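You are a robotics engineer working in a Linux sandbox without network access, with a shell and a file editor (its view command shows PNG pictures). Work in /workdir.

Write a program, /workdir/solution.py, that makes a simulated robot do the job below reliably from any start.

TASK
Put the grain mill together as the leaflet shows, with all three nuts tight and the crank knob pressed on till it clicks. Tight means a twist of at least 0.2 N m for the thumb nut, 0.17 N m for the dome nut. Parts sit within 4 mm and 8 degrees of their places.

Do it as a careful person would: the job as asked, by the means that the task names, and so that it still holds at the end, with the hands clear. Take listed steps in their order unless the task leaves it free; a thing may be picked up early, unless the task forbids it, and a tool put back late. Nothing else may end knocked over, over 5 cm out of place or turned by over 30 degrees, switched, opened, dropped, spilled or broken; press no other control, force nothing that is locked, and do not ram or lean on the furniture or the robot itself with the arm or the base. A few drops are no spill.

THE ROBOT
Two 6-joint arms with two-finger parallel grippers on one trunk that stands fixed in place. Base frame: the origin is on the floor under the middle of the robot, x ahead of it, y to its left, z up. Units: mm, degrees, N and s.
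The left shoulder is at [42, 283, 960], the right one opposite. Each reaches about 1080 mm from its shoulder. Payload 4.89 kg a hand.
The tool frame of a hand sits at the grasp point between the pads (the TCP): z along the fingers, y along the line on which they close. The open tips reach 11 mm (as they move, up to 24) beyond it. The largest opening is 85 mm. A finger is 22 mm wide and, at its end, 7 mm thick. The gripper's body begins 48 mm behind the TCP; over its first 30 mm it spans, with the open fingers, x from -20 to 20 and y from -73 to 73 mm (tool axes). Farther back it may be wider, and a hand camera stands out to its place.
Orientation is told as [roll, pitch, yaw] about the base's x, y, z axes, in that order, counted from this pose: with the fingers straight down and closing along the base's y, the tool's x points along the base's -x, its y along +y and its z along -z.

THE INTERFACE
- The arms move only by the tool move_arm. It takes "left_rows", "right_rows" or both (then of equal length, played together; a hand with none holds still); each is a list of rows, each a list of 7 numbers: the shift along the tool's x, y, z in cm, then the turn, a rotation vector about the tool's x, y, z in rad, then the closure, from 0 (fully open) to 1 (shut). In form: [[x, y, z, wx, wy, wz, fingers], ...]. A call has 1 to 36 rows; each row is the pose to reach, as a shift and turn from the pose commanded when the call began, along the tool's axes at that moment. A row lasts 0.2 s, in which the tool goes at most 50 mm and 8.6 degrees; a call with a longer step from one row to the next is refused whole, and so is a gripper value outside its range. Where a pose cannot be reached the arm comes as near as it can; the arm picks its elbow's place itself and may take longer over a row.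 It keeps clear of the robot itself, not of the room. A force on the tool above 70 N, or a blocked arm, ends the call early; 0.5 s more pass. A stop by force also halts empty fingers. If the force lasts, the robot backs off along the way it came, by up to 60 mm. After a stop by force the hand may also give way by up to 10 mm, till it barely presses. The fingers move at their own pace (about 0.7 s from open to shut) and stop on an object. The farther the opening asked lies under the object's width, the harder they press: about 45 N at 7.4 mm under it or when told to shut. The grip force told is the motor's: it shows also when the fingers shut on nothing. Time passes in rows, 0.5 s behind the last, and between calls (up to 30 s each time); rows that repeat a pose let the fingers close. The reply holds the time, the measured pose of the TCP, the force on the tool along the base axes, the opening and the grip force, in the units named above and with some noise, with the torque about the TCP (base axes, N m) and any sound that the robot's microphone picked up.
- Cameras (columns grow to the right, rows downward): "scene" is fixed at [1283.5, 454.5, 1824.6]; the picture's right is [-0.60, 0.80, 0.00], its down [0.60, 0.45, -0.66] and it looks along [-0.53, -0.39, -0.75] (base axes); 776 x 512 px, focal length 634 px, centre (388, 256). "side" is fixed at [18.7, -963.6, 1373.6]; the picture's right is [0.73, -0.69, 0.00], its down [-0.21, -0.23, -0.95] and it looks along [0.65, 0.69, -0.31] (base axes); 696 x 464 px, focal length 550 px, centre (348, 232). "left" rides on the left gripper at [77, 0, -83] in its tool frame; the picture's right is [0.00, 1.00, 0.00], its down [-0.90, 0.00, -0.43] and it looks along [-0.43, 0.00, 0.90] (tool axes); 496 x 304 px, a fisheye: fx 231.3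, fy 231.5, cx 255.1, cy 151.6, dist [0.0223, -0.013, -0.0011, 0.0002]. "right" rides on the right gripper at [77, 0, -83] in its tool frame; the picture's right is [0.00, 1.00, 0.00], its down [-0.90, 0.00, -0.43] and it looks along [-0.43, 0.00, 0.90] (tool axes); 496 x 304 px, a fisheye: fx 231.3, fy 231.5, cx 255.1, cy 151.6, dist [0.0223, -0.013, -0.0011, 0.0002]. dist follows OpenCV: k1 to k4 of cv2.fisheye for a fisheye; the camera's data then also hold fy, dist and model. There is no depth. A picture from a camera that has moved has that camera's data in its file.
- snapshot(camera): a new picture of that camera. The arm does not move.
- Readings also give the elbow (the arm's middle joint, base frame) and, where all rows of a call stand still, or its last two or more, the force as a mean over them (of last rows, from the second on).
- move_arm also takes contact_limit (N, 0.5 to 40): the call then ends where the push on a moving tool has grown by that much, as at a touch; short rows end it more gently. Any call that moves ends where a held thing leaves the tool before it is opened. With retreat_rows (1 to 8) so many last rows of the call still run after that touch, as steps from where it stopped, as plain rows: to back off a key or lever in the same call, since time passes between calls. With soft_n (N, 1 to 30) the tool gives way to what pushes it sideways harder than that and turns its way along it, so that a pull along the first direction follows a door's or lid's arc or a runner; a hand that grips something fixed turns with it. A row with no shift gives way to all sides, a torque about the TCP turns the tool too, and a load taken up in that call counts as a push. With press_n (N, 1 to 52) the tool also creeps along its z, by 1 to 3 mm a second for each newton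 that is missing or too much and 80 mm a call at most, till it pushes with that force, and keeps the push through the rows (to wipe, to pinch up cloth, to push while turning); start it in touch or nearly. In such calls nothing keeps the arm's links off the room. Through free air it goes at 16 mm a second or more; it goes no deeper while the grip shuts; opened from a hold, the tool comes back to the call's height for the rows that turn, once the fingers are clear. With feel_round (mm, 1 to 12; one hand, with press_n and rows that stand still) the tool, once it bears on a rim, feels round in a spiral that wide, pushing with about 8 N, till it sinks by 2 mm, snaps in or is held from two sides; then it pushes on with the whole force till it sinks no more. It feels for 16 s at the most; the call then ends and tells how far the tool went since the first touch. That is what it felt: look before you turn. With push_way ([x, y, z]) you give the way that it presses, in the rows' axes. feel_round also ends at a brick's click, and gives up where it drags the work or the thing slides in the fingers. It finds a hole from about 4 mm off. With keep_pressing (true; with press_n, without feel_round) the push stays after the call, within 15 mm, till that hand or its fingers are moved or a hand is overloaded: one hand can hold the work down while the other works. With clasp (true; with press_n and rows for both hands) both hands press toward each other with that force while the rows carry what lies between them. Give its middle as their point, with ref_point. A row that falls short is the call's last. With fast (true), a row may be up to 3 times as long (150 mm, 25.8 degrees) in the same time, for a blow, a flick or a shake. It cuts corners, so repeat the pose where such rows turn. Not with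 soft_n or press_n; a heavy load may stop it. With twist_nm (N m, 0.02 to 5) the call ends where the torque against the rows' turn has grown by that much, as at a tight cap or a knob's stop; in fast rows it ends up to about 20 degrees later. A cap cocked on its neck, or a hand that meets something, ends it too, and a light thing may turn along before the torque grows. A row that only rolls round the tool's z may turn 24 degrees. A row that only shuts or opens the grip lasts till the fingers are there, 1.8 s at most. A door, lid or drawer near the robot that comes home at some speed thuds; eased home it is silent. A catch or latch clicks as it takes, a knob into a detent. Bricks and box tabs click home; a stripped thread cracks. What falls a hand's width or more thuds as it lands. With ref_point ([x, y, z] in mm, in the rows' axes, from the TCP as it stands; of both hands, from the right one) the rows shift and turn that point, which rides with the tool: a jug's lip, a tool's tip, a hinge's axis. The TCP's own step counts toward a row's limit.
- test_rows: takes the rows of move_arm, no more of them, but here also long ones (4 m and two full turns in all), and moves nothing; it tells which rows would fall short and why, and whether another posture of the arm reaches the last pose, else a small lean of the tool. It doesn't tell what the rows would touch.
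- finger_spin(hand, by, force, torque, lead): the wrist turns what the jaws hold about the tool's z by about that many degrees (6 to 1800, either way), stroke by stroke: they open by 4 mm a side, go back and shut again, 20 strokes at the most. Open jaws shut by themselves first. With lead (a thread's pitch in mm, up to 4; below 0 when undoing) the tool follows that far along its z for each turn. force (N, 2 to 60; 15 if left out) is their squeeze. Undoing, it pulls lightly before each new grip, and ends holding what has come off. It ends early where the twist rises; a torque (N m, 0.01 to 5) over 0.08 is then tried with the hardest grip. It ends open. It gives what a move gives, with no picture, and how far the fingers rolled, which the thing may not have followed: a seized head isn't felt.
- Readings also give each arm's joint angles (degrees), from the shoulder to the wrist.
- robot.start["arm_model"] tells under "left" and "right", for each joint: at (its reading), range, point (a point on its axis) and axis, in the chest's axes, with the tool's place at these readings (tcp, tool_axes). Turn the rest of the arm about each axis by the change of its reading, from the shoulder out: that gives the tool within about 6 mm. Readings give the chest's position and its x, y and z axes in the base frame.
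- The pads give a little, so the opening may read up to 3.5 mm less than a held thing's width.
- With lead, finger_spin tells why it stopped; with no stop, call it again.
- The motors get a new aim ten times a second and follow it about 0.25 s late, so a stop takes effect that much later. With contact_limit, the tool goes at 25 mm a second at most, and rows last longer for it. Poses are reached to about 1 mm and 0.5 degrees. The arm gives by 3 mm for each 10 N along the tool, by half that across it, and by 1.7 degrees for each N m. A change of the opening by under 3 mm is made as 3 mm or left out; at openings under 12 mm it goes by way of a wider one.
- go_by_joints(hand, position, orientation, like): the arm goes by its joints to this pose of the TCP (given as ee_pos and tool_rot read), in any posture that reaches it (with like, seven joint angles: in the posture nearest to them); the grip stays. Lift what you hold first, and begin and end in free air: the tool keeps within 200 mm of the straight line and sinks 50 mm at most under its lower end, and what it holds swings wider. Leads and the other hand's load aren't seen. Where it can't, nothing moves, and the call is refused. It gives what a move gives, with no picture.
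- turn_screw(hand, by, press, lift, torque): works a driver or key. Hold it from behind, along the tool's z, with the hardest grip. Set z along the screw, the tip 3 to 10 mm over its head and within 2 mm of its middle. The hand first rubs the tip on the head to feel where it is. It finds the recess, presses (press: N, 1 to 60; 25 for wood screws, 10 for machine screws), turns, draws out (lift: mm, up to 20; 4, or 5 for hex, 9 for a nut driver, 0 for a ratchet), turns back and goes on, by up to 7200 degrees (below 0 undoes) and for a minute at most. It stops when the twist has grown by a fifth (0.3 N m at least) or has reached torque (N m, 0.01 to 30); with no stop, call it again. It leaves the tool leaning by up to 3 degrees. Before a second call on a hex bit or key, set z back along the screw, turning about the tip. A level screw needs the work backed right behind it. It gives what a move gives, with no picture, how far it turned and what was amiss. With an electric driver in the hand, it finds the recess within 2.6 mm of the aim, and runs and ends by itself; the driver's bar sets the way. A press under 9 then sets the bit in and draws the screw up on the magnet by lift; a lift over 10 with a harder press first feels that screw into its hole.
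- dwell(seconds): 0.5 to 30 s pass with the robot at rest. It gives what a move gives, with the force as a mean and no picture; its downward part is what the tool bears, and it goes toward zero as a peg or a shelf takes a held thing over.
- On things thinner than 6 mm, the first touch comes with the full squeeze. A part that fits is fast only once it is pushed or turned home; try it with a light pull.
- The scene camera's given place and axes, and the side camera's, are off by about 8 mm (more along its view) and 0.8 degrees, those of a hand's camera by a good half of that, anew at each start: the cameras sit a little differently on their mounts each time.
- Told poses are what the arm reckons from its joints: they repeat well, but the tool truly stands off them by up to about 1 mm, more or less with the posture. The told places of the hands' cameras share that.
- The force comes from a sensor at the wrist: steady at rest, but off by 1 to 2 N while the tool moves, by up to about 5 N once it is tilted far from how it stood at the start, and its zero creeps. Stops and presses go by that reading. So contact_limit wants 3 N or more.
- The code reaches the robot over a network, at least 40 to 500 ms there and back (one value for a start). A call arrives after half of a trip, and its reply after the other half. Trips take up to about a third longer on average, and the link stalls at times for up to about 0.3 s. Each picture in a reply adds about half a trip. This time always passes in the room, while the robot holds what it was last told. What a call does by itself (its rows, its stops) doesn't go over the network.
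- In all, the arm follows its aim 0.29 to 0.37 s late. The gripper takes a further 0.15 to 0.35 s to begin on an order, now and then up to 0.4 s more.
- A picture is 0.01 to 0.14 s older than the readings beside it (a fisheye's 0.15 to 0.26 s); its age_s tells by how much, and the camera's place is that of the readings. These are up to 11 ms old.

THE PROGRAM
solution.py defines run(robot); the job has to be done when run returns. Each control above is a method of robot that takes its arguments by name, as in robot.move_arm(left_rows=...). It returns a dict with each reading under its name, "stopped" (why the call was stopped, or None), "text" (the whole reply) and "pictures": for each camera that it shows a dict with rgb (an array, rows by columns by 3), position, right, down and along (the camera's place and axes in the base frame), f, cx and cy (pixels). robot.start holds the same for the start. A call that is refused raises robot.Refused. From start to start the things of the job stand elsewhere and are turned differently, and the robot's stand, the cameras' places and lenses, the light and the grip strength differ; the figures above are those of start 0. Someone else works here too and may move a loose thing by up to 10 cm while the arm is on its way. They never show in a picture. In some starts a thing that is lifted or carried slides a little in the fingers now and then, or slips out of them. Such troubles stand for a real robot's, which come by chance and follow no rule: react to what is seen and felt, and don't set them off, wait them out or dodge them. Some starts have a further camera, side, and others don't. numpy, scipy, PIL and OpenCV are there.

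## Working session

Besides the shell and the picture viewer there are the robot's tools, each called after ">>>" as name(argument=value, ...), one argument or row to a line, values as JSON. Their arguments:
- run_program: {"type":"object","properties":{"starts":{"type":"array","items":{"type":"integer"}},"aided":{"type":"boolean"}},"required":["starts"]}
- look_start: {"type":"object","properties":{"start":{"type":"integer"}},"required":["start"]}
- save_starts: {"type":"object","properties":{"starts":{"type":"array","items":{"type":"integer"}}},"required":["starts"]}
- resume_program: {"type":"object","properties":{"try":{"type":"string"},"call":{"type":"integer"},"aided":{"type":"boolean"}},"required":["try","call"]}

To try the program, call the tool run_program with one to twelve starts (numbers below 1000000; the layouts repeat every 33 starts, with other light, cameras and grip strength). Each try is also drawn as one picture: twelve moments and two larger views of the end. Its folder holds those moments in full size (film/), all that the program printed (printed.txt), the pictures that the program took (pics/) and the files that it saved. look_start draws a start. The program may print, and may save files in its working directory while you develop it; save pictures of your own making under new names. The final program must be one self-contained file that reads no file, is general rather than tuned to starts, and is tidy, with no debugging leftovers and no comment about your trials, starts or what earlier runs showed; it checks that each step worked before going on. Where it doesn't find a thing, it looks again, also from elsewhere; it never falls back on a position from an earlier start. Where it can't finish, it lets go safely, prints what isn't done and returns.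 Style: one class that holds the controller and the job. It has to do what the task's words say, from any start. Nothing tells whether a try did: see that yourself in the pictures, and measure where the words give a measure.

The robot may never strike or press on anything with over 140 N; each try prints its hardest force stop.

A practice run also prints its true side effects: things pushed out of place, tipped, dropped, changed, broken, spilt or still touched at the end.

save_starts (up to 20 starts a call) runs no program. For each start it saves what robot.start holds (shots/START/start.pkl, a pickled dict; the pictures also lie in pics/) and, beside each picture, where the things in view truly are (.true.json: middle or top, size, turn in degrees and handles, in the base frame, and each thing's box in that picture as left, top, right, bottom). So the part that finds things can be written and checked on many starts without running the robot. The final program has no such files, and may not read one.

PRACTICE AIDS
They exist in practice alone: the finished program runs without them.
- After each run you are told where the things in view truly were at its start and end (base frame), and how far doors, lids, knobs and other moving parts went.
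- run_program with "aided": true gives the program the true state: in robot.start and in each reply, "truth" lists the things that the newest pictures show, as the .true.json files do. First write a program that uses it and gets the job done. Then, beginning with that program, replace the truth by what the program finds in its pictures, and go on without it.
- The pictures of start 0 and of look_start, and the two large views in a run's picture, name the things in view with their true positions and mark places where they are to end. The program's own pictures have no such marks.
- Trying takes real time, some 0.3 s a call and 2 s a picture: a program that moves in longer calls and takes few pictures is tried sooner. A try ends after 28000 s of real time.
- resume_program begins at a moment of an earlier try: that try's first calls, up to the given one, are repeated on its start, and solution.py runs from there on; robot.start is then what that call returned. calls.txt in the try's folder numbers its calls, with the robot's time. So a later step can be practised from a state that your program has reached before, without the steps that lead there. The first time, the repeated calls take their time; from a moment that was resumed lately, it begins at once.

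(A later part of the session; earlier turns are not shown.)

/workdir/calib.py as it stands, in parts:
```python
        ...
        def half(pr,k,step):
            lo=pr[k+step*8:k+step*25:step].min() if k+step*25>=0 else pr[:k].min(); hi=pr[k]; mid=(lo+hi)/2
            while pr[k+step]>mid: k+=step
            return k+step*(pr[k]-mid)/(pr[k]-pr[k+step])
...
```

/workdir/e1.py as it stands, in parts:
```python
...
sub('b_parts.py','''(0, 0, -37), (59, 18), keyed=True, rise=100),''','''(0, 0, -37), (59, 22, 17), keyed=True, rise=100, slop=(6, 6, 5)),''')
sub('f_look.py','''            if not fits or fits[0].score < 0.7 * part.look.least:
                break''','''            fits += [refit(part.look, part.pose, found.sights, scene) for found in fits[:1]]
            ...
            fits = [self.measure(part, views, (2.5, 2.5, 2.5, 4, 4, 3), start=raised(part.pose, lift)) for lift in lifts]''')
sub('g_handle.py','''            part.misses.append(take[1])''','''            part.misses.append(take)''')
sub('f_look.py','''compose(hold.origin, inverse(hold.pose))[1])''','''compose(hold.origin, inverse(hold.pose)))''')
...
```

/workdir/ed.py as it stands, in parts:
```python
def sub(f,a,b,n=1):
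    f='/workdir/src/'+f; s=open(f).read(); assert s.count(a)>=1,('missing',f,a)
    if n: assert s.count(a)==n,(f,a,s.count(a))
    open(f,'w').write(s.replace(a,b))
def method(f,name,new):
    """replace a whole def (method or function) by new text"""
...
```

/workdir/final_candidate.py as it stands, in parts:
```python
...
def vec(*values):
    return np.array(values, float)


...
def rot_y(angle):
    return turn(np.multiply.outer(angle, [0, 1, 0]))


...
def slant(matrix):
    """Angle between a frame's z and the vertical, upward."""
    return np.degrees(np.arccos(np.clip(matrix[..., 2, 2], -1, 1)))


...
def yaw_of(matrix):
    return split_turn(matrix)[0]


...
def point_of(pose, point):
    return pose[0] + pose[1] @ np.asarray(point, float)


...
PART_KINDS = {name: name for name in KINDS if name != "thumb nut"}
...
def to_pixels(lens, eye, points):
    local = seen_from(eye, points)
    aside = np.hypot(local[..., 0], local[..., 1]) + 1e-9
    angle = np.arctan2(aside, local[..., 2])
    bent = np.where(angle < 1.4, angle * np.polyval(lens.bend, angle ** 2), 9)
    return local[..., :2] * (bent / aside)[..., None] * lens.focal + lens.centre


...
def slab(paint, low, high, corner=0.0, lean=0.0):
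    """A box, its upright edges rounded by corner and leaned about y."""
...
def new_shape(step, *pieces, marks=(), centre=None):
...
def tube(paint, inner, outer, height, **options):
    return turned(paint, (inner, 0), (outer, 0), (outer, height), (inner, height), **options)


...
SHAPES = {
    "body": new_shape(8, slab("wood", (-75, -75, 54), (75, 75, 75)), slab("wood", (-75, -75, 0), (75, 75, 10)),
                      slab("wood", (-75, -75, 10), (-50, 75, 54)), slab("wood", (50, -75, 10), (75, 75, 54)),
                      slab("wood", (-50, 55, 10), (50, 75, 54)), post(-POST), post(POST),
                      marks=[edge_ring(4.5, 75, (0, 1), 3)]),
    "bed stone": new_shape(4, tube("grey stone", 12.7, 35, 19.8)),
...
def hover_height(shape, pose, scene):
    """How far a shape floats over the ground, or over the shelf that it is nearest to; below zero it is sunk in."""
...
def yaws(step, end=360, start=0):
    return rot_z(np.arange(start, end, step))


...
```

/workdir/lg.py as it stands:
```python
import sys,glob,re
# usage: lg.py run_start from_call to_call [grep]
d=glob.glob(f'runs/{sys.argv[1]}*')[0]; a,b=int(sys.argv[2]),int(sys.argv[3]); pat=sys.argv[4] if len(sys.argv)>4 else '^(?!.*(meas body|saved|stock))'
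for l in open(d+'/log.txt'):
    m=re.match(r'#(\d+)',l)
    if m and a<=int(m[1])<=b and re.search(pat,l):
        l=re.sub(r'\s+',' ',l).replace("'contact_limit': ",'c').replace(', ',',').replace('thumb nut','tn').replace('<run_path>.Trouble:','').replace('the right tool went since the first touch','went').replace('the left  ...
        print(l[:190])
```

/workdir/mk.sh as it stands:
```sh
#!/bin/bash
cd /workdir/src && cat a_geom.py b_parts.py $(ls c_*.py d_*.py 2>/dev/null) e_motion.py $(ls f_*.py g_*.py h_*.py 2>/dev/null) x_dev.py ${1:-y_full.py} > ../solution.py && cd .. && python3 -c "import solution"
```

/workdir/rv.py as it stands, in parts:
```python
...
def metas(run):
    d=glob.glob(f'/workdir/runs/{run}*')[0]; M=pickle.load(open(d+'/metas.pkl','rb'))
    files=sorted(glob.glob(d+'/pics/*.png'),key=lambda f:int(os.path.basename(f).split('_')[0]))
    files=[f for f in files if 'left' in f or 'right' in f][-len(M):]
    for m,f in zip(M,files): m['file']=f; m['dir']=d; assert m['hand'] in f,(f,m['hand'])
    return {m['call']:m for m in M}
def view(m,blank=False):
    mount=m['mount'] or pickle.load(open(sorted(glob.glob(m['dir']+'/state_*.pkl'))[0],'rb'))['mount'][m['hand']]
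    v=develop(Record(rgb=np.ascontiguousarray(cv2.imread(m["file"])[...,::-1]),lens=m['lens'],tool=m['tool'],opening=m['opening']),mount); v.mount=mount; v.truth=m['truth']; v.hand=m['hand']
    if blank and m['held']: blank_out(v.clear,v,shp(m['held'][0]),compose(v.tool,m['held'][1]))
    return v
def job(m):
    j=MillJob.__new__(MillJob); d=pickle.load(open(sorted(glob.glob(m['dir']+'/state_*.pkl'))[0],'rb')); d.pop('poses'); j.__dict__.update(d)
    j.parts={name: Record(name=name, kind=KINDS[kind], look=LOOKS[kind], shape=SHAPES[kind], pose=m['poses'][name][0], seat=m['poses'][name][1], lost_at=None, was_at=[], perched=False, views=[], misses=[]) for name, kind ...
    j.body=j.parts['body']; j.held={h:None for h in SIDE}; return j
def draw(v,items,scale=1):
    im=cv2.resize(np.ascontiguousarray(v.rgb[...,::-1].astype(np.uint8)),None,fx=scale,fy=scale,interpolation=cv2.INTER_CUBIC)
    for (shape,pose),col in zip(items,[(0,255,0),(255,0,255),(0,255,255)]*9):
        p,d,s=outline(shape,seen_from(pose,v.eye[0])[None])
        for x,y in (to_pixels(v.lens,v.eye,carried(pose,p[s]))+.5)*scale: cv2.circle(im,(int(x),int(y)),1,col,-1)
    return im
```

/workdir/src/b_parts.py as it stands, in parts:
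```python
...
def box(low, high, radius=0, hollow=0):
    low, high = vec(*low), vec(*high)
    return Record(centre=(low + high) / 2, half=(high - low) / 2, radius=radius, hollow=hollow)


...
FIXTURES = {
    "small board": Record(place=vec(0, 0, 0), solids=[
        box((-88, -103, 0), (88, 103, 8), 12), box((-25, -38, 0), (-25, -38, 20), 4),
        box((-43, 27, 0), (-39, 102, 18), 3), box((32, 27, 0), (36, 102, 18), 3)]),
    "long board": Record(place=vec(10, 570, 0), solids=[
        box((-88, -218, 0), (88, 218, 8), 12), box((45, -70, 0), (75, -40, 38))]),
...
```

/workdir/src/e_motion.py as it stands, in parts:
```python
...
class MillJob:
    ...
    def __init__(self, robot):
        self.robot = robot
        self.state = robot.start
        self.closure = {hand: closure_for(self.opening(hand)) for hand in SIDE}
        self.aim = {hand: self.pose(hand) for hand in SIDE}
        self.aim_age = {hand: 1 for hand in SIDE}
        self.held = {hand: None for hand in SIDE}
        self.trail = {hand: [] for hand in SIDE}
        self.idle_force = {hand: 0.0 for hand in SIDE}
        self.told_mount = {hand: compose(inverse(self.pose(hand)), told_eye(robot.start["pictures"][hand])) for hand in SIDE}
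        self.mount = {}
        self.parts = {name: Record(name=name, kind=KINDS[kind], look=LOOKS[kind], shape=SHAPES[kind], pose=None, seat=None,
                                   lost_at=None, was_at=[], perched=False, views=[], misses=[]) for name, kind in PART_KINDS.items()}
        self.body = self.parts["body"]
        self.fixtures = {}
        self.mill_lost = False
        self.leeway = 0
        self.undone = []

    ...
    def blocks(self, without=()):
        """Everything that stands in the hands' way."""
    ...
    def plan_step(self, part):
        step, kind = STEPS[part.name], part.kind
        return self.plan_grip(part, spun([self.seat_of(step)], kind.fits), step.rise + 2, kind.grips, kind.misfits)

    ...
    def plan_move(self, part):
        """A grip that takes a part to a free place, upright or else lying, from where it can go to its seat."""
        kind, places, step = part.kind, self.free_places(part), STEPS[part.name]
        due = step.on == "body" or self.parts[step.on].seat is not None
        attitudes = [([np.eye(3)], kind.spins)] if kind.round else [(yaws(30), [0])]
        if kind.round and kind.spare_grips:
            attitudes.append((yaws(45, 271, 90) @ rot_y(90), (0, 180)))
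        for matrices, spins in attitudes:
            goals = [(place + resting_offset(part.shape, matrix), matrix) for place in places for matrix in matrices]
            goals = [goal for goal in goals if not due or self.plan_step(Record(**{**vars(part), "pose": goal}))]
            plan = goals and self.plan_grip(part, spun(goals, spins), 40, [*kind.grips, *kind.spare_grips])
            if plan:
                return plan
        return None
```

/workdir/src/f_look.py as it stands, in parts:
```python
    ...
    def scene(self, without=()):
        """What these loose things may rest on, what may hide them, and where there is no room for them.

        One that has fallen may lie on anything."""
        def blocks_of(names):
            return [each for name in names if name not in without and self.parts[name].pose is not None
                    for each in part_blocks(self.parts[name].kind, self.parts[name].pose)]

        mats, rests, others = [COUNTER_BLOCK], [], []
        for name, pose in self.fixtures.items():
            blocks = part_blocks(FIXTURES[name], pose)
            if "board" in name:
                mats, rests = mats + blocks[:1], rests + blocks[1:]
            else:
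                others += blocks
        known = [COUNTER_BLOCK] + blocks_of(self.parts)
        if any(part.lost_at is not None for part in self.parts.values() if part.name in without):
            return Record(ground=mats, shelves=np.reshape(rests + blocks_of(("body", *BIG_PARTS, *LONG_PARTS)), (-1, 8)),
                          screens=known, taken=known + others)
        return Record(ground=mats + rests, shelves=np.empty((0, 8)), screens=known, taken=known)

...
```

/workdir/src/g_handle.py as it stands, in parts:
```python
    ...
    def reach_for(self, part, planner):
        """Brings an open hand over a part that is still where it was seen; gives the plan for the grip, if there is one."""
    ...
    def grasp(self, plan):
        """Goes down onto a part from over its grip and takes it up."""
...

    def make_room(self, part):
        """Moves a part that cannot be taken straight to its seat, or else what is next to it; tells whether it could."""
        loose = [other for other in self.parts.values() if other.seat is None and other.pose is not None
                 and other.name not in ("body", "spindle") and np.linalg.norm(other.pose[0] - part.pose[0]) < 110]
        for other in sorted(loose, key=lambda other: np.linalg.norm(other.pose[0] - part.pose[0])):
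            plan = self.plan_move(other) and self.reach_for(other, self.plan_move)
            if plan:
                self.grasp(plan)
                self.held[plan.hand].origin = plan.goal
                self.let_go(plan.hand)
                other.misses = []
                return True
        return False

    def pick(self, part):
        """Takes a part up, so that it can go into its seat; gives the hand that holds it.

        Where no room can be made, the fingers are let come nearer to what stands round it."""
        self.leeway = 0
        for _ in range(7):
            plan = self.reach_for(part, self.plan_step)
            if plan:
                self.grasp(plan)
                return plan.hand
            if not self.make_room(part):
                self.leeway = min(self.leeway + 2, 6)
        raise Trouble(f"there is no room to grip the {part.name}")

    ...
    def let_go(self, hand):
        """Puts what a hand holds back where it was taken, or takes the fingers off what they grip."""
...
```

```bash
cd /workdir && python3 lg.py 042_start418 200 226 | grep -v "meas\|saved" | cut -c1-170; echo; python3 lg.py 042_start418 440 463 | grep -v "meas\|saved" | cut -c1-190; python3 trc.py 042_start418 452 456 | cut -c1-300; cat trc.py; echo;  python3 lg.py 042_start422 600 726 | grep -v "meas\|saved\|spin" | cut -c1-150
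```

```text
#200 t616 confirm feed cone True 2 0.42 
#200 t616 plan plan_step NONE 
#204 t627 confirm feed cone True 2 0.44 
#206 t634 plan plan_step right -39.5 cost 3.8 play 7 tilt 18 drop 0 
#207 t638 r {c8} [280.0,142.0,34.5] F [0.5,0.2,0.3] Mz -0.01 op 36.8 0.1 q 157 
#213 t657 gauge [-0.1,-0.1,-0.1] [-0.3,0.3,-0.2] 0.44 
#215 t661 gauge [-0.1,-0.1,-0.1] [-0.3,0.4,-0.2] 0.47 
#216 t670 r {c5} [0.9,1.0,137.0] F [-0.4,-0.2,-1.5] Mz -0.01 op 29.2 39.1 q -146 
#217 t674 r {c5} [0.8,0.6,117.5] F [-0.6,-0.4,0.2] Mz -0.03 op 29.2 38.4 q -147 STOP 11 (right) 
#222 t687 == 8 mount_part casing cpu 123 rss 209 

#440 t1306 felt first tn 0.3 
#444 t1314 == 14 mount_part bushing cpu 152 rss 211 
#449 t1331 confirm bushing True 2 0.36 
#451 t1336 plan plan_step right -8.1 cost 1.7 play 14 tilt 25 drop 1.5 
#452 t1340 r {c8} [165.6,-79.2,34.9] F [-1.0,-0.1,-0.8] Mz -0.04 op 35.2 0.1 q 17 
#454 t1344 r {} [165.7,-79.5,70.8] F [-0.7,-0.2,-1.2] Mz -0.04 op 0.0 28.5 q 17 STOP 7 (right hand): the held thing left the tool 
#454 t1344 !!!! CLEAR  the bushing slipped out of the fingers 
#455 t1348 r {} [570.1,-182.6,264.4] F [-0.2,0.6,0.0] Mz -0.02 op 0.0 28.1 q -32 heard: thud,thud 
#463 t1364 HUNT bushing 0 
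452 t1340 r 11 [17.0, -0.1, 36.3] [0.0, -0.0, 0.0] -> [534.0, -88.5, 949.9] [-0.0, -25.0, 6.0] op 35.2 q [25.0, 11.0, 0.0, 119.0, 154.0, 98.0, 17.0]  
453 t1342 r 2 [0.0, 0.0, 0.0] [0.0, 0.0, 0.0] -> [534.1, -88.5, 950.0] [-0.0, -25.0, 6.0] op 23.5 q [25.0, 11.0, 0.0, 119.0, 154.0, 98.0, 17.0]  
454 t1344 r 7 [-15.4, -0.0, -32.5] [0.0, 0.0, 0.0] -> [533.7, -88.6, 985.8] [-0.0, -25.0, 6.0] op 0.0 q [25.0, 7.0, 0.0, 116.0, 148.0, 98.0, 17.0] stopped in row 7 (right hand): the held thing left the tool; the commanded pose is now the measured one 
455 t1348 r 13 [60.2, -387.2, -241.2] [1.0, 25.0, 6.0] -> [420.5, -490.3, 1179.4] [-0.0, -0.0, 0.0] op 0.0 q [-32.0, -20.0, 0.0, 101.0, 81.0, 90.0, -32.0]  heard: thud, thud
456 t1353 r 16 [-171.6, 393.8, 101.5] [-0.0, 0.0, -45.0] -> [591.8, -96.1, 1078.0] [0.0, 0.0, 45.0] op 0.0 q [19.0, 16.0, 0.0, 81.0, 97.0, 90.0, -26.0]  
import pickle,glob,sys
from solution import *
d=glob.glob(f'runs/{sys.argv[1]}*')[0]; a,b=int(sys.argv[2]),int(sys.argv[3])
for c,ctl,ar,s in pickle.load(open(d+'/trace.pkl','rb')):
    if a<=c<=b:
        for h in SIDE:
            if h+'_rows' in ar:
                R=np.array(ar[h+'_rows']); print(c,f"t{s['time_s']:.0f}",h[0],len(R),r1(R[-1,:3]*10),r1(np.degrees(R[-1,3:6]),0),'->',s[h+'_ee_pos'],r1(s[h+'_tool_rot'],0),'op',s[h+'_opening'],'q',r1(s[h+'_joint angles'],0),(s['stopped'] or '')[:200], Dev.extra(Record(state=s))[:200])

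#604 t1484 == 18 mount_knob cpu 186 rss 216 
#608 t1492 confirm knob False 2 0.03 
#616 t1508 HUNT knob 0 
#620 t1518 confirm knob True 2 0.33 
#622 t1523 plan plan_step right -1.2 cost 1.0 play 14 tilt 15 drop 0 
#623 t1526 r {c8} [277.3,24.3,57.3] F [-0.1,-0.5,1.2] Mz 0.03 op 44.0 0.2 q 7 
#626 t1532 r {} [89.5,0.6,277.5] F [-0.3,-0.4,-0.8] Mz 0.03 op 0.0 33.3 q 9 STOP 8 (right hand): the held thing left the tool heard: thud 
#626 t1532 !!!! CLEAR  the knob slipped out of the fingers 
#635 t1549 HUNT knob 0 
#647 t1570 HUNT knob 1 
#651 t1582 confirm knob True 2 0.39 
#651 t1582 plan plan_step NONE 
#655 t1594 confirm knob True 2 0.31 
#655 t1594 plan plan_step NONE 
#659 t1604 confirm knob True 2 0.36 
#661 t1611 plan plan_move right -29.0 cost 3.0 play 7 tilt 31 drop 0 
#662 t1614 r {c8} [105.0,53.4,34.4] F [0.0,-1.1,1.9] Mz 0.06 op 53.6 0.0 q -54 STOP 10 (right) 
#662 t1614 !!!! CLEAR  the grip on the knob missed 
#667 t1629 confirm knob True 2 0.35 
#667 t1629 plan plan_step NONE 
#671 t1641 confirm knob True 2 0.39 
#671 t1641 plan plan_step NONE 
#675 t1654 confirm knob True 2 0.34 
#677 t1661 plan plan_move right -25.2 cost 3.0 play 7 tilt 31 drop 0 
#678 t1664 r {c8} [105.7,54.7,33.7] F [-1.6,-3.4,0.9] Mz -0.02 op 53.6 0.1 q 127 STOP 10 (right) 
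#678 t1664 !!!! CLEAR  the grip on the knob missed 
#683 t1681 confirm knob True 2 0.34 
#683 t1681 plan plan_step NONE 
#687 t1693 confirm knob True 2 0.36 
#687 t1693 plan plan_step NONE 
#691 t1707 confirm knob True 2 0.39 
#693 t1712 plan plan_move right -27.1 cost 6.5 play 7 tilt 7 drop 0 
#694 t1715 r {c8} [105.7,71.2,32.5] F [0.3,-0.5,-0.2] Mz 0.0 op 27.6 0.1 q -140 
#698 t1729 r {c5} [434.3,-95.6,15.6] F [0.4,-1.4,0.3] Mz 0.0 op 21.2 41.1 q -109 STOP 24 (right) 
#703 t1738 confirm knob True 2 0.40 
#705 t1743 plan plan_step right -6.7 cost 4.5 play 14 tilt 36 drop 0 
#706 t1746 r {c8} [394.2,-99.2,29.4] F [2.0,-1.1,-1.0] Mz -0.18 op 44.4 0.0 q 88 
#710 t1754 gauge [-0.1,0.0,-0.2] [0.2,1.0,0.2] 0.26 
#712 t1756 gauge [-0.1,-0.1,-0.1] [-0.4,0.9,-0.4] 0.22 
#714 t1762 r {c5} [-73.9,-51.1,223.3] F [-2.0,0.0,3.2] Mz -0.13 op 29.6 41.6 q 123 STOP 17 (right) 
#725 t1786 l {c4} [-74.3,-51.7,294.4] F [1.8,-0.1,-0.3] Mz 0.0 op 0.0 33.1 q 0 STOP 12 (left) 
#726 t1788 l {'press_n': 27.3} [-75.3,-52.6,291.7] F [1.0,0.3,27.1] Mz -0.02 op 0.0 33.2 q 0 heard: snap 
```

```bash
cd /workdir && export OMP_NUM_THREADS=1 && python3 lg.py 042_start412 0 30 stock | cut -c1-100 | grep -i "nut\|bush\|coll\|cone\|spring"; python3 lg.py 042_start412 380 470 | grep -v "meas\|saved\|spin" | cut -c1-150; cat > t9.py <<'E'
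from rv import *
ims=[]
for run,c,names in (('042_start418',178,['knob','feed cone']),('042_start418',206,['feed cone','knob']),('042_start422',661,['knob']),('042_start422',693,['knob'])):
    M=metas(run); m=M[c]; v=view(m)
    it=[(SHAPES[PART_KINDS[n]],m['poses'][n][0]) for n in names]
    p=point_of(it[0][1],it[0][0].centre); x,y=to_pixels(v.lens,v.eye,p[None])[0]*2
    a=draw(v,it,2); x=int(np.clip(x,240,750)); y=int(np.clip(y,220,385)); ims.append(a[y-220:y+220,x-240:x+240])
    print(c,[np.round(i[1][0]) for i in it],[round(slant(i[1][1])) for i in it],{k:np.round(f[0]) for k,f in job(m).fixtures.items()})
cv2.imwrite('v_f.png',np.hstack(ims))
E
python3 t9.py
```

```text
#27 t74 stock spring [725.0,-278.0,923.0] 
#27 t74 stock feed cone [804.0,-228.0,921.0] 
#27 t74 stock bushing False 
#27 t74 stock collar [775.0,-283.0,922.0] 
#27 t74 stock dome nut [615.0,-295.0,922.0] 
#393 t1026 HUNT bushing 0 
#401 t1060 confirm bushing False 4 0.34 
#428 t1115 HUNT bushing 1 
#432 t1145 confirm bushing False 2 0.36 
#459 t1200 HUNT bushing 2 
#463 t1238 confirm bushing True 2 0.35 
#465 t1244 plan plan_step right -7.6 cost 1.0 play 14 tilt 12 drop 1.5 
#466 t1248 r {c8} [273.8,-7.5,42.7] F [1.9,1.0,-0.9] Mz 0.06 op 37.6 0.0 q 71 
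#470 t1256 gauge [0.0,0.0,0.1] [0.2,-0.4,0.0] 0.42 
178 [array([ 768., -171.,  925.]), array([ 755., -195.,  921.])] [82, 24] {'small board': array([ 650., -155.,  915.]), 'long board': array([648., 400., 914.]), 'scale': array([ 791., -151.,  914.]), 'sponge': array([830.,  29., 915.]), 'leaflet': array([ 662., -277.,  915.])}
206 [array([ 755., -195.,  921.]), array([ 767., -170.,  926.])] [25, 84] {'small board': array([ 650., -155.,  915.]), 'long board': array([648., 400., 914.]), 'scale': array([ 791., -151.,  914.]), 'sponge': array([830.,  29., 915.]), 'leaflet': array([ 662., -277.,  915.])}
661 [array([ 745., -131.,  926.])] [83] {'small board': array([ 650., -256.,  915.]), 'long board': array([649., 309., 916.]), 'scale': array([ 793., -253.,  911.]), 'sponge': array([830., -70., 914.]), 'leaflet': array([ 661., -376.,  916.])}
693 [array([ 746., -131.,  926.])] [83] {'small board': array([ 650., -256.,  915.]), 'long board': array([649., 309., 916.]), 'scale': array([ 793., -253.,  911.]), 'sponge': array([830., -70., 914.]), 'leaflet': array([ 661., -376.,  916.])}
```

View /workdir/v_f.png

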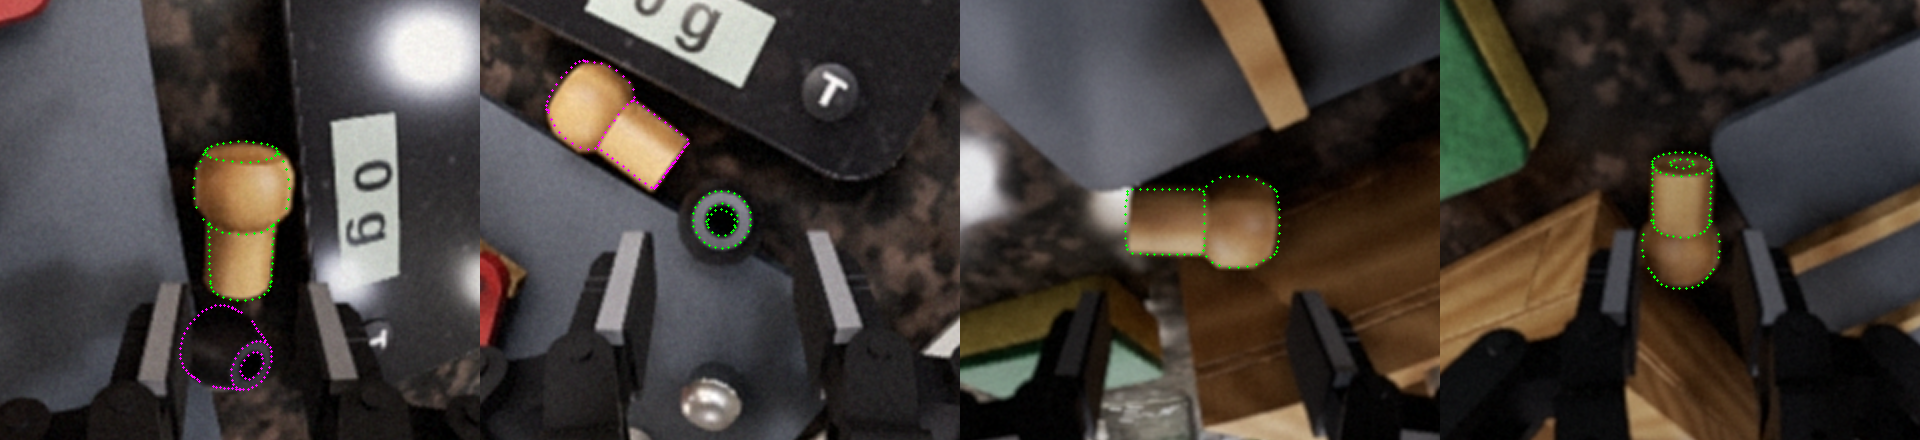

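```bash
cd /workdir && export OMP_NUM_THREADS=1 && cat > t9.py <<'E'
from rv import *
ims=[]
M=metas('042_start412'); print([c for c in M if 385<c<470])
for c in (395,401,430,432,461,463):
    m=M[c]; v=view(m); names=['bushing','collar','dome nut']
    it=[(SHAPES[PART_KINDS[n]],m['poses'][n][0]) for n in names if m['poses'][n][0] is not None]
    p=point_of(it[0][1],it[0][0].centre); x,y=to_pixels(v.lens,v.eye,p[None])[0]*2
    a=draw(v,it,2); x=int(np.clip(x,160,750)); y=int(np.clip(y,160,385)); ims.append(a[y-160:y+160,x-160:x+160])
    print(c,[np.round(i[1][0]) for i in it],[round(slant(i[1][1])) for i in it])
cv2.imwrite('v_f.png',np.hstack(ims))
E
python3 t9.py
```

```text
[387, 389, 391, 393, 395, 397, 399, 401, 403, 404, 406, 407, 409, 410, 412, 413, 415, 416, 418, 419, 422, 424, 426, 428, 430, 432, 434, 435, 437, 438, 440, 441, 443, 444, 446, 447, 449, 450, 453, 455, 457, 459, 461, 463, 465]
395 [array([ 675., -291.,  922.]), array([ 775., -283.,  922.]), array([ 614., -296.,  921.])] [2, 0, 0]
401 [array([ 675., -291.,  922.]), array([ 775., -283.,  922.]), array([ 614., -296.,  921.])] [2, 0, 0]
430 [array([ 675., -291.,  922.]), array([ 775., -283.,  922.]), array([ 616., -296.,  922.])] [3, 0, 0]
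432 [array([ 675., -291.,  922.]), array([ 775., -283.,  922.]), array([ 616., -296.,  922.])] [3, 0, 0]
461 [array([ 676., -292.,  921.]), array([ 775., -283.,  922.]), array([ 615., -296.,  922.])] [5, 0, 0]
463 [array([ 676., -292.,  921.]), array([ 775., -283.,  922.]), array([ 615., -296.,  922.])] [5, 0, 0]
```

View /workdir/v_f.png

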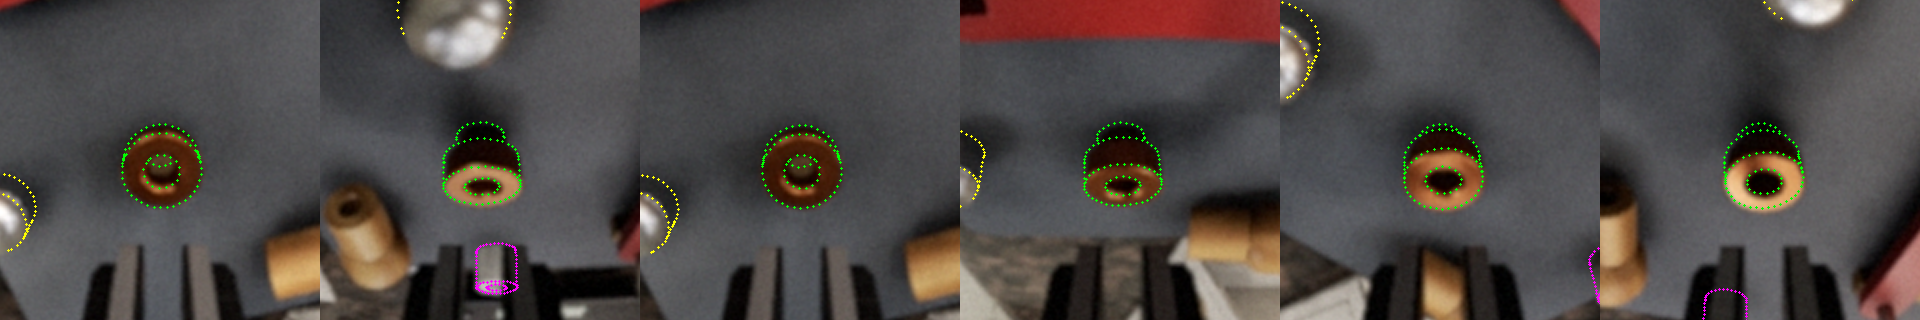

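```bash
cd /workdir && export OMP_NUM_THREADS=1 && cat > t9.py <<'E'
from rv import *
ims=[]
M=metas('042_start412'); m=M[463]; j=job(m); B=j.fixtures['small board']; print(np.round(B[0],1),yaw_of(B[1]),'peg',point_of(B,(-25,-38,0)))
P=m['poses']['bushing'][0]; sc=j.scene(['bushing']); print('afloat',hover_height(SHAPES['bushing'],(vec(675,-290,923),np.eye(3)),sc))
peg=new_shape(2,tube('wood',0,4,12,at=(-25,-38,8)))
cs=[c for c in M if c>475 and M[c]['hand']=='right' and not M[c]['held']]
for c in cs:
    v=view(M[c]); p=vec(675,-290,925); x,y=to_pixels(v.lens,v.eye,p[None])[0]*2
    if 100<x<890 and 60<y<420 and np.linalg.norm(v.eye[0]-p)<260 and len(ims)<5:
        a=draw(v,[(peg,B)],2); x=int(np.clip(x,160,830)); y=int(np.clip(y,160,445)); ims.append(a[y-160:y+160,x-160:x+160])
cv2.imwrite('v_f.png',np.hstack(ims))
E
python3 t9.py
```

```text
[ 700.2 -255.5  914.8] -0.1609934400709482 peg [ 675.12889399 -293.44272326  914.62576178]
afloat -11.643310546875
```

View /workdir/v_f.png

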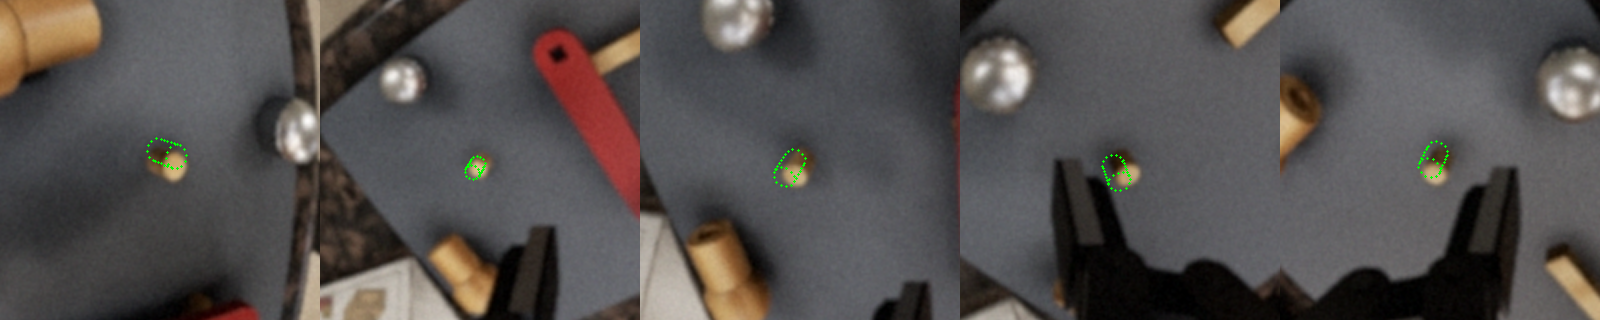

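```bash
cd /workdir && export OMP_NUM_THREADS=1 && f(){ echo "--- $1"; python3 lg.py $1 $2 $3 | grep -v "meas\|saved\|spin " | cut -c1-150; }; f 041_start411 74 122; f 041_start404 596 622; f 042_start412 600 632; f 042_start422 425 492; f 042_start423 503 532
```

```text
--- 041_start411
#81 t228 confirm spring True 4 0.20 
#81 t228 plan plan_step NONE 
#85 t238 confirm collar True 2 0.61 
#87 t246 plan plan_move right -4.4 cost 3.0 play 14 tilt 15 drop 0 
#88 t249 r {c8} [146.4,108.6,36.0] F [0.2,-0.1,0.3] Mz -0.03 op 34.4 0.1 q 5 
#92 t261 r {c5} [405.2,-67.4,0.3] F [0.1,-0.4,0.3] Mz -0.06 op 20.0 23.4 q 4 STOP 24 (right) 
#101 t280 confirm spring False 4 0.14 
#109 t298 HUNT spring 0 
#117 t319 confirm spring True 2 0.19 
#119 t324 plan plan_step right -20.4 cost 6.8 play 14 tilt 29 drop 15.5 
#120 t327 r {c8} [217.5,98.8,28.9] F [-0.4,-0.5,1.0] Mz 0.08 op 37.2 0.1 q 3 
--- 041_start404
#602 t1428 confirm tray True 2 0.42 
#602 t1428 plan plan_step NONE 
#606 t1439 confirm tray True 2 0.51 
#608 t1446 plan plan_move left -0.1 cost 0.0 play 20 tilt 1 drop 0 
#609 t1448 l {c8} [-218.5,108.3,45.8] F [0.3,0.0,0.8] Mz 0.01 op 25.2 0.0 q 16 
#612 t1452 gauge [-0.5,-0.0,0.1] [0.4,-0.2,0.2] 0.51 
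#614 t1462 l {c5} [-332.8,40.5,10.5] F [-0.2,0.1,1.5] Mz -0.03 op 4.7 30.8 q 19 STOP 25 (left) 
#619 t1471 confirm tray True 2 0.43 
#621 t1476 plan plan_step left -5.0 cost 2.0 play 20 tilt 30 drop 0 
#622 t1479 l {c8} [-379.6,35.3,47.6] F [0.1,-0.1,-0.1] Mz -0.01 op 24.8 0.0 q 14 
--- 042_start412
#602 t1612 == 18 mount_knob cpu 286 rss 218 
#606 t1621 confirm knob True 2 0.36 
#606 t1621 plan plan_step NONE 
#610 t1632 confirm knob True 2 0.38 
#612 t1637 plan plan_move right -10.3 cost 3.0 play 14 tilt 9 drop 0 
#613 t1641 r {c8} [321.4,36.6,36.9] F [0.9,1.6,0.7] Mz -0.04 op 60.8 0.0 q 80 
#617 t1655 r {c5} [439.9,-59.2,15.3] F [1.5,1.1,1.2] Mz -0.01 op 46.8 27.8 q -15 STOP 25 (right) 
#622 t1665 confirm knob True 2 0.40 
#624 t1669 plan plan_step right -8.3 cost 4.5 play 14 tilt 34 drop 0 
#625 t1673 r {c8} [399.8,-56.9,30.4] F [0.0,1.5,0.5] Mz -0.03 op 43.9 0.0 q -88 
#629 t1682 gauge [-0.1,-0.1,-0.1] [0.1,-0.1,-0.1] 0.44 
#631 t1685 gauge [-0.1,-0.1,-0.1] [-0.0,-0.1,0.0] 0.44 
--- 042_start422
#426 t1047 == 14 mount_part bushing cpu 149 rss 214 
#430 t1054 confirm bushing True 2 0.33 
#430 t1054 plan plan_step NONE 
#434 t1066 confirm bushing True 2 0.53 
#436 t1071 plan plan_move right -2.4 cost 0.0 play 14 tilt 4 drop 1.5 
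#437 t1074 r {c8} [265.2,-47.3,41.5] F [0.5,-0.5,-1.4] Mz -0.01 op 37.2 0.0 q -17 
#441 t1085 r {c5} [251.2,-92.3,7.9] F [0.4,0.8,-0.2] Mz 0.0 op 23.6 40.5 q -14 STOP 25 (right) 
#446 t1094 confirm bushing True 2 0.50 
#448 t1100 plan plan_step right -6.5 cost 1.0 play 14 tilt 15 drop 1.5 
#449 t1103 r {c8} [250.9,-96.2,44.0] F [0.0,0.8,0.8] Mz -0.02 op 37.2 0.1 q 5 
#452 t1108 r {} [119.9,-34.9,228.6] F [-0.8,1.1,-0.4] Mz -0.05 op 0.0 29.3 q 4 STOP 6 (right hand): the held thing left the tool 
#452 t1108 !!!! CLEAR  the bushing slipped out of the fingers 
#461 t1124 HUNT bushing 0 
#465 t1135 confirm bushing True 2 0.36 
#465 t1135 plan plan_step NONE 
#469 t1149 confirm bushing True 2 0.33 
#471 t1156 plan plan_move right -14.9 cost 3.0 play 14 tilt 30 drop 0 
#472 t1158 r {c8} [138.6,-11.9,36.9] F [-1.2,0.8,1.6] Mz -0.05 op 32.8 0.1 q -8 
#476 t1170 r {c5} [420.4,-95.1,12.1] F [0.8,0.1,-0.1] Mz 0.01 op 18.8 41.0 q -17 STOP 23 (right) 
#481 t1179 confirm bushing True 2 0.42 
#484 t1188 plan plan_step right -17.9 cost 5.8 play 14 tilt 47 drop 6.0 
#485 t1191 r {c8} [390.4,-94.8,26.3] F [1.7,-0.6,-1.2] Mz -0.2 op 36.4 0.1 q -83 
#489 t1199 gauge [-0.3,-0.0,-0.3] [0.0,-0.0,-0.0] 0.36 
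#491 t1202 gauge [-0.3,-0.0,-0.3] [0.0,0.0,-0.0] 0.37 
#492 t1211 r {c5} [0.7,0.8,180.8] F [0.1,-0.2,0.0] Mz -0.1 op 23.2 40.7 q -71 
--- 042_start423
#505 t1201 == 17 mount_dome_nut cpu 151 rss 209 
#509 t1210 confirm dome nut False 2 0.17 
#517 t1225 HUNT dome nut 0 
#521 t1238 confirm dome nut True 2 0.32 
#523 t1243 plan plan_step right -6.4 cost 1.0 play 14 tilt 15 drop 0 
#524 t1246 r {c8} [237.2,-3.0,38.4] F [0.6,0.1,0.7] Mz 0.01 op 38.0 0.2 q 68 
#528 t1253 gauge [0.3,-0.0,0.2] [0.1,-0.3,-0.0] 0.26 
#530 t1256 gauge SLID [0.9,0.2,3.8] [-0.3,-0.1,0.1] 0.35 
#532 t1261 r {c5} [0.6,0.6,228.1] F [0.7,-0.2,1.1] Mz 0.02 op 24.1 40.9 q 71 STOP 14 (right) 
```

```bash
cd /workdir && export OMP_NUM_THREADS=1 && cat > t9.py <<'E'
from rv import *
ims=[]
for run in ('042_start412','041_start404','042_start420'):
  M=metas(run); m=list(M.values())[-1]; j=job(m); B=j.fixtures['small board']
  peg=new_shape(2,tube('wood',0,4,12,at=(-25,-35,8)),slab('wood',(-46,24,8),(-36,105,18)),slab('wood',(29,24,8),(39,105,18)))
  cs=[c for c in M if c>475 and M[c]['hand']=='right' and not M[c]['held']]; n=0
  for c in cs:
    v=view(M[c]); p=point_of(B,(0,35,10)); x,y=to_pixels(v.lens,v.eye,p[None])[0]*2
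    if 200<x<790 and 100<y<380 and np.linalg.norm(v.eye[0]-p)<300 and n<1:
        n+=1; a=draw(v,[(peg,B)],2); x=int(np.clip(x,260,730)); y=int(np.clip(y,220,385)); ims.append(a[y-220:y+220,x-260:x+260])
cv2.imwrite('v_f.png',np.hstack(ims))
E
python3 t9.py
```

```text
(no output)
```

View /workdir/v_f.png

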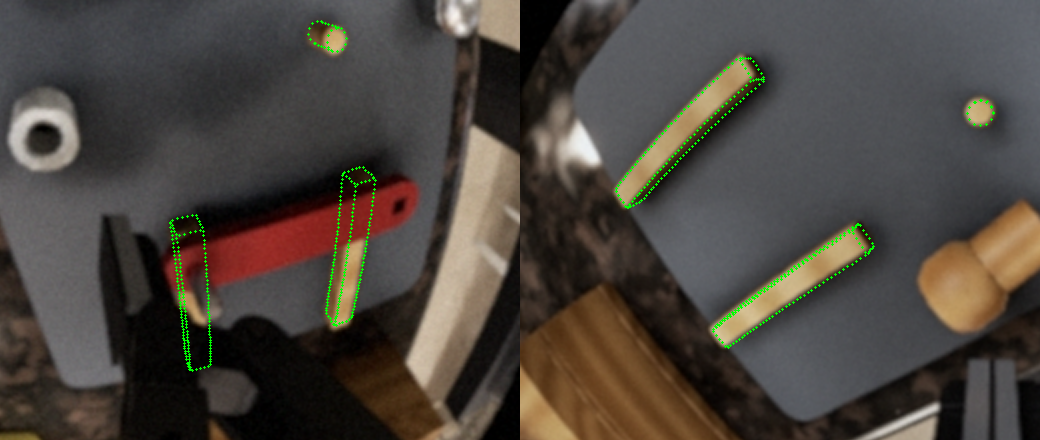

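```bash
cd /workdir && cp -r src src_0420 && python3 - <<'E'
from ed import *
sub('b_parts.py','box((-25, -38, 0), (-25, -38, 20), 4)','box((-25, -35, 0), (-25, -35, 20), 4)')
sub('f_look.py','''                mats, rests = mats + blocks[:1], rests + blocks[1:]
''','''                mats.append(blocks[0])
                rests += [each for each, solid in zip(blocks[1:], FIXTURES[name].solids[1:]) if solid.half[:2].any()]
''')
method('g_handle.py','make_room','''
    def free_without(self, part, others):
        """Whether a part could be taken up if these others were not there."""
        poses = [other.pose for other in others]
        for other in others:
            other.pose = None
        plan = self.plan_step(part) or self.plan_move(part)
        for other, pose in zip(others, poses):
            other.pose = pose
        return bool(plan)

    def movers(self, part, moved):
        """What may be moved to free a part: itself, the neighbours that alone hinder it, and at a pinch any others."""
        yield part
        near = [other for other in self.parts.values() if other.seat is None and other.pose is not None
                and other.name not in ("body", "spindle", part.name, *moved) and np.linalg.norm(other.pose[0] - part.pose[0]) < 110]
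        near.sort(key=lambda other: np.linalg.norm(other.pose[0] - part.pose[0]))
        if near and self.free_without(part, near):
            yield from (other for other in near if self.free_without(part, [other]))
            yield from near if self.leeway else ()

    def make_room(self, part, moved):
        """Moves a part that cannot be taken straight to its seat, or else what is next to it; tells whether it could."""
        for other in self.movers(part, moved):
            plan = self.plan_move(other) and self.reach_for(other, self.plan_move)
            if plan:
                self.grasp(plan)
                self.held[plan.hand].origin = plan.goal
                self.let_go(plan.hand)
                other.misses = []
                moved.append(other.name)
                return True
        return False
''')
sub('g_handle.py','''        self.leeway = 0
        for _ in range(7):''','''        self.leeway, moved = 0, []
        for _ in range(8):''')
sub('g_handle.py','self.make_room(part):','self.make_room(part, moved):')
sub('e_motion.py','''        attitudes = [([np.eye(3)], kind.spins)] if kind.round else [(yaws(30), [0])]
        if kind.round and kind.spare_grips:''','''        attitudes = [([np.eye(3)], kind.spins)] if kind.round else [(yaws(30), [0])]
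        if part.name == "spindle":
            attitudes = [(yaws(30) @ rot_y(90), kind.spins)]
        if kind.round and kind.spare_grips:''')
E
./mk.sh; cat mock.py | head -120; cat mall.sh; cat ly.py | head -60
```

```text
import pickle,sys,time,traceback
import solution as S
from solution import *
F={**pickle.load(open('found0.pkl','rb')),**pickle.load(open('found1.pkl','rb'))}
T0=pickle.load(open('truth0.pkl','rb'))
start0=pickle.load(open('shots/0/start.pkl','rb'))
S.fit=lambda shape,pose,*a,**k: pose
S.edge_score=lambda *a: .7
S.edges_in_view=lambda *a: 100
S.sights_of=lambda v: v
S.paint_score=lambda *a: .5
S.refit=lambda look,pose,*a,**k: Record(pose=pose,score=.5)
S.print=lambda *a:0
class Refused(Exception): pass
class Robot:
    Refused=Refused
    def __init__(s):
        s.start=dict(start0); s.P={h:(vec(*start0[h+'_ee_pos']),DOWN) for h in SIDE}; s.op={h:85.3 for h in SIDE}; s.t=0; s.n=0; s.worst={}; s.turned=0
    def dwell(s,**a): return s.last
    def move_arm(s,**a):
        j=s.job; stopped=None; s.n+=1; text=''
        for h in SIDE:
            rows=a.get(h+'_rows')
            if rows is None: continue
            rows=np.array(rows,float); assert 1<=len(rows)<=36,len(rows)
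            poses=compose(s.P[h],(rows[:,:3]*10,turn(np.degrees(rows[:,3:6]))))
            allp=np.vstack([s.P[h][0],poses[0]]); allm=np.concatenate([[s.P[h][1]],poses[1]])
            st=turn_of(np.swapaxes(allm[:-1],1,2)@allm[1:]); pure=abs(st[:,:2]).max(1)<.01
            if np.linalg.norm(np.diff(allp,axis=0),axis=1).max()>50 or (np.linalg.norm(st,axis=1)>np.where(pure,24,8.6)).any(): raise Refused('long row '+traceback.extract_stack()[-4].name)
            where=next(f.name for f in traceback.extract_stack()[::-1] if f.name not in('move_arm','command','play','glide','shift','travel','settle','park','inspect','<genexpr>'))
            m=reach_margin(h,poses).min()
            if m<-4: s.worst[f'reach:{where}:{j.what}']=round(m)
            if j.body.pose is not None and where not in('descend','grasp','come_onto','stroke','roll','touch_top','set_jaws','press','carry_mill','move','push_tray_home','aim_at_seat'):
                c,r=hand_balls(h,poses,j.tool_balls(h)); g=gaps(j.blocks(),c,r).min(1)
                if g.min()<min(0,g[0]-1,g[-1]-1): s.worst[f'hit:{where}:{j.what}']=round(g.min())
            s.P[h]=(poses[0][-1],poses[1][-1]); n=len(rows)
            if where=='push_tray_home' and 'contact_limit' in a and s.pushed: stopped='force'
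            s.pushed=where=='push_tray_home' and 'contact_limit' in a
            if where=='touch_top' and 'contact_limit' in a: stopped='force'; s.P[h]=raised(s.P[h],6)
            if 'twist_nm' in a:
                s.turned+=1
                if a['twist_nm']<.2 and s.turned>6 or 'press_n' in a: stopped='torque'; s.turned=0
            if 'press_n' in a: text='heard: snap'
            want=85.3*(1-rows[-1,6])
            if rows[-1,6]<1 or where=='touch_top': s.op[h]=want
            elif where=='stroke': s.op[h]=25
            elif where=='set_jaws':
                up=traceback.extract_stack()[-4].name; s.op[h]={'grasp':s.width,'carry_mill':8,'set_crank':24}.get(up,0)
            elif not j.held[h] and where not in('roll','carry_mill'): s.op[h]=0
        s.t+=n*.2+1
        r=dict(start0,stopped=stopped,text=text,time_s=s.t)
        for h in SIDE:
            r[h+'_ee_pos']=s.P[h][0].tolist(); r[h+'_tool_rot']=Rotation.from_matrix(s.P[h][1]@DOWN).as_euler('xyz',degrees=True).tolist(); r[h+'_opening']=s.op[h]
        s.last=r; return r
    width=0; pushed=False
class Mock(MillJob):
    what=''; pics=0
    def take_stock(s):
        f=F[s.st]; s.mount={h:EYE for h in SIDE}; s.plans=[]
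        for n,p in f.items():
            if n in s.parts: s.parts[n].pose=p
            else: s.fixtures[n]=p
        s.parts['crank'].pose=compose(f['crank'],placed(-45))
        t=[x for x in T0[s.st%33] if x['name']=='mill body'][0]; s.body.pose=(f['body'][0],rot_z(t["yaw"])); s.true_yaw=t["yaw"]
        for n,p in s.parts.items():
            if p.pose is None: p.pose=(f['small board'][0]+[-60,-150,0],np.eye(3)); s.plans.append('missing '+n)
        s.parts['spindle'].pose=s.keyed(s.parts['spindle'],s.parts['spindle'].pose)
    def look(s,h): s.pics+=1; s.robot.t+=.7; return Record(eye=compose(s.pose(h),EYE))
    def confirm(s,part,hand):
        part.views=s.inspect(hand,[point_of(part.pose,part.shape.centre)]*2,125+.8*part.shape.size,part.views,without=[part.name])
        if len(part.views)<2: s.robot.worst['views:'+part.name]=len(part.views)
        return True
    def look_at(s,part,*a,**k):
        v=super().look_at(part,*a,**k)
        if len(v)<2: s.robot.worst['seatviews:'+part.name]=len(v)
        return v
    def measure_spin(s,part,*a): s.seat(part,placed(*part.seat[0],yaw_of(part.seat[1])))
    def press_tight(s,*a): super().press_tight(*a); return 1
    def still_there(s,plan): s.look(plan.hand); return True
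    def is_caught(s,hand,shake): return True
    def reach_for(s,step,planner):
        p=super().reach_for(step,planner)
        if not p: return p
        s.robot.width=p.grip.width
        if planner.__name__=='plan_move': s.plans.append(f'SHIFT{r1(p.goal[0]-s.fixtures["small board"][0],0)}w{p.grip.width}t{slant(p.goal[1]):.0f}')
        if p.score<-14 or planner.__name__=='plan_move': s.plans.append(f"{step.name[:7]}:{p.hand[0]}{p.score:.0f}/t{slant(compose(p.start,p.grip.pose)[1]@DOWN):.0f}")
        return p
    def descend(s,hand,goal,gates,lowest):
        return super().descend(hand,goal,gates,s.held[hand].drop if lowest!=-4 else 0)
    def carry_mill(s,goal):
        s.plans.append(f'MOVE{r1(goal[0][:2]-s.body.pose[0][:2],0)}{wrap(yaw_of(goal[1])-yaw_of(s.body.pose[1])):.0f}'); super().carry_mill(goal)
    def attempt(s,action,*a):
        s.what=(a[0] if a else action.__name__)
        try: action(*a)
        except (Trouble,Refused) as e:
            s.plans.append(f'!!{s.what}: {e} @'+'>'.join(f.name for f in traceback.extract_tb(e.__traceback__)[2:-1]))
            pickle.dump({k:v for k,v in s.__dict__.items() if k!='robot'},open(f'/tmp/fail_{s.st%33}_{s.what[:5]}.pkl','wb'))
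            if 'grip' in str(e) and s.what in STEPS:
                part=s.parts[s.what]; seat=compose(inverse(s.body.pose),s.seat_of(STEPS[s.what])); s.seat(part,seat)
            else: raise Trouble('x')
S.front_signs=lambda view,pose: (abs(wrap(yaw_of(pose[1])-J.true_yaw))<5,)*2
for st in [] if __name__!='__main__' else eval(sys.argv[1]) if len(sys.argv)>1 else sorted(F):
    if st not in F: continue
    r=Robot(); J=j=Mock(r); r.job=j; j.st=st; t=time.process_time()
    try: j.run()
    except Exception: traceback.print_exc(limit=-3)
    print(st%33,f'cpu{time.process_time()-t:.0f} t{r.t:.0f} n{r.n} p{j.pics}',*j.plans,r.worst,flush=True)
export OMP_NUM_THREADS=1; rm -f /tmp/fail_*; (python3 mock.py 'range(33,66,2)' > o0.txt 2>&1 &  python3 mock.py 'range(34,66,2)' > o1.txt 2>&1; wait); cat o0.txt o1.txt | sort -n
from rv import *
M=metas('029_start7'); ims=[]
ks=[k for k in M if 420<=k<=454]
print(ks)
for k in ks[-8:]:
    m=M[k]; v=view(m); t=m['truth'].get('dome nut')
    if not t: continue
    p=to_pixels(v.lens,v.eye,vec(*t['centre'])[None])[0].astype(int)
    im=cv2.copyMakeBorder(v.rgb[...,::-1].astype(np.uint8),40,40,40,40,0)[p[1]:p[1]+80,p[0]:p[0]+80]
    ims.append(cv2.resize(im,None,fx=3,fy=3,interpolation=cv2.INTER_CUBIC))
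cv2.imwrite('o_ly.png',np.vstack([np.hstack(ims[:4]),np.hstack((ims[4:]+ims)[:4])]))
```

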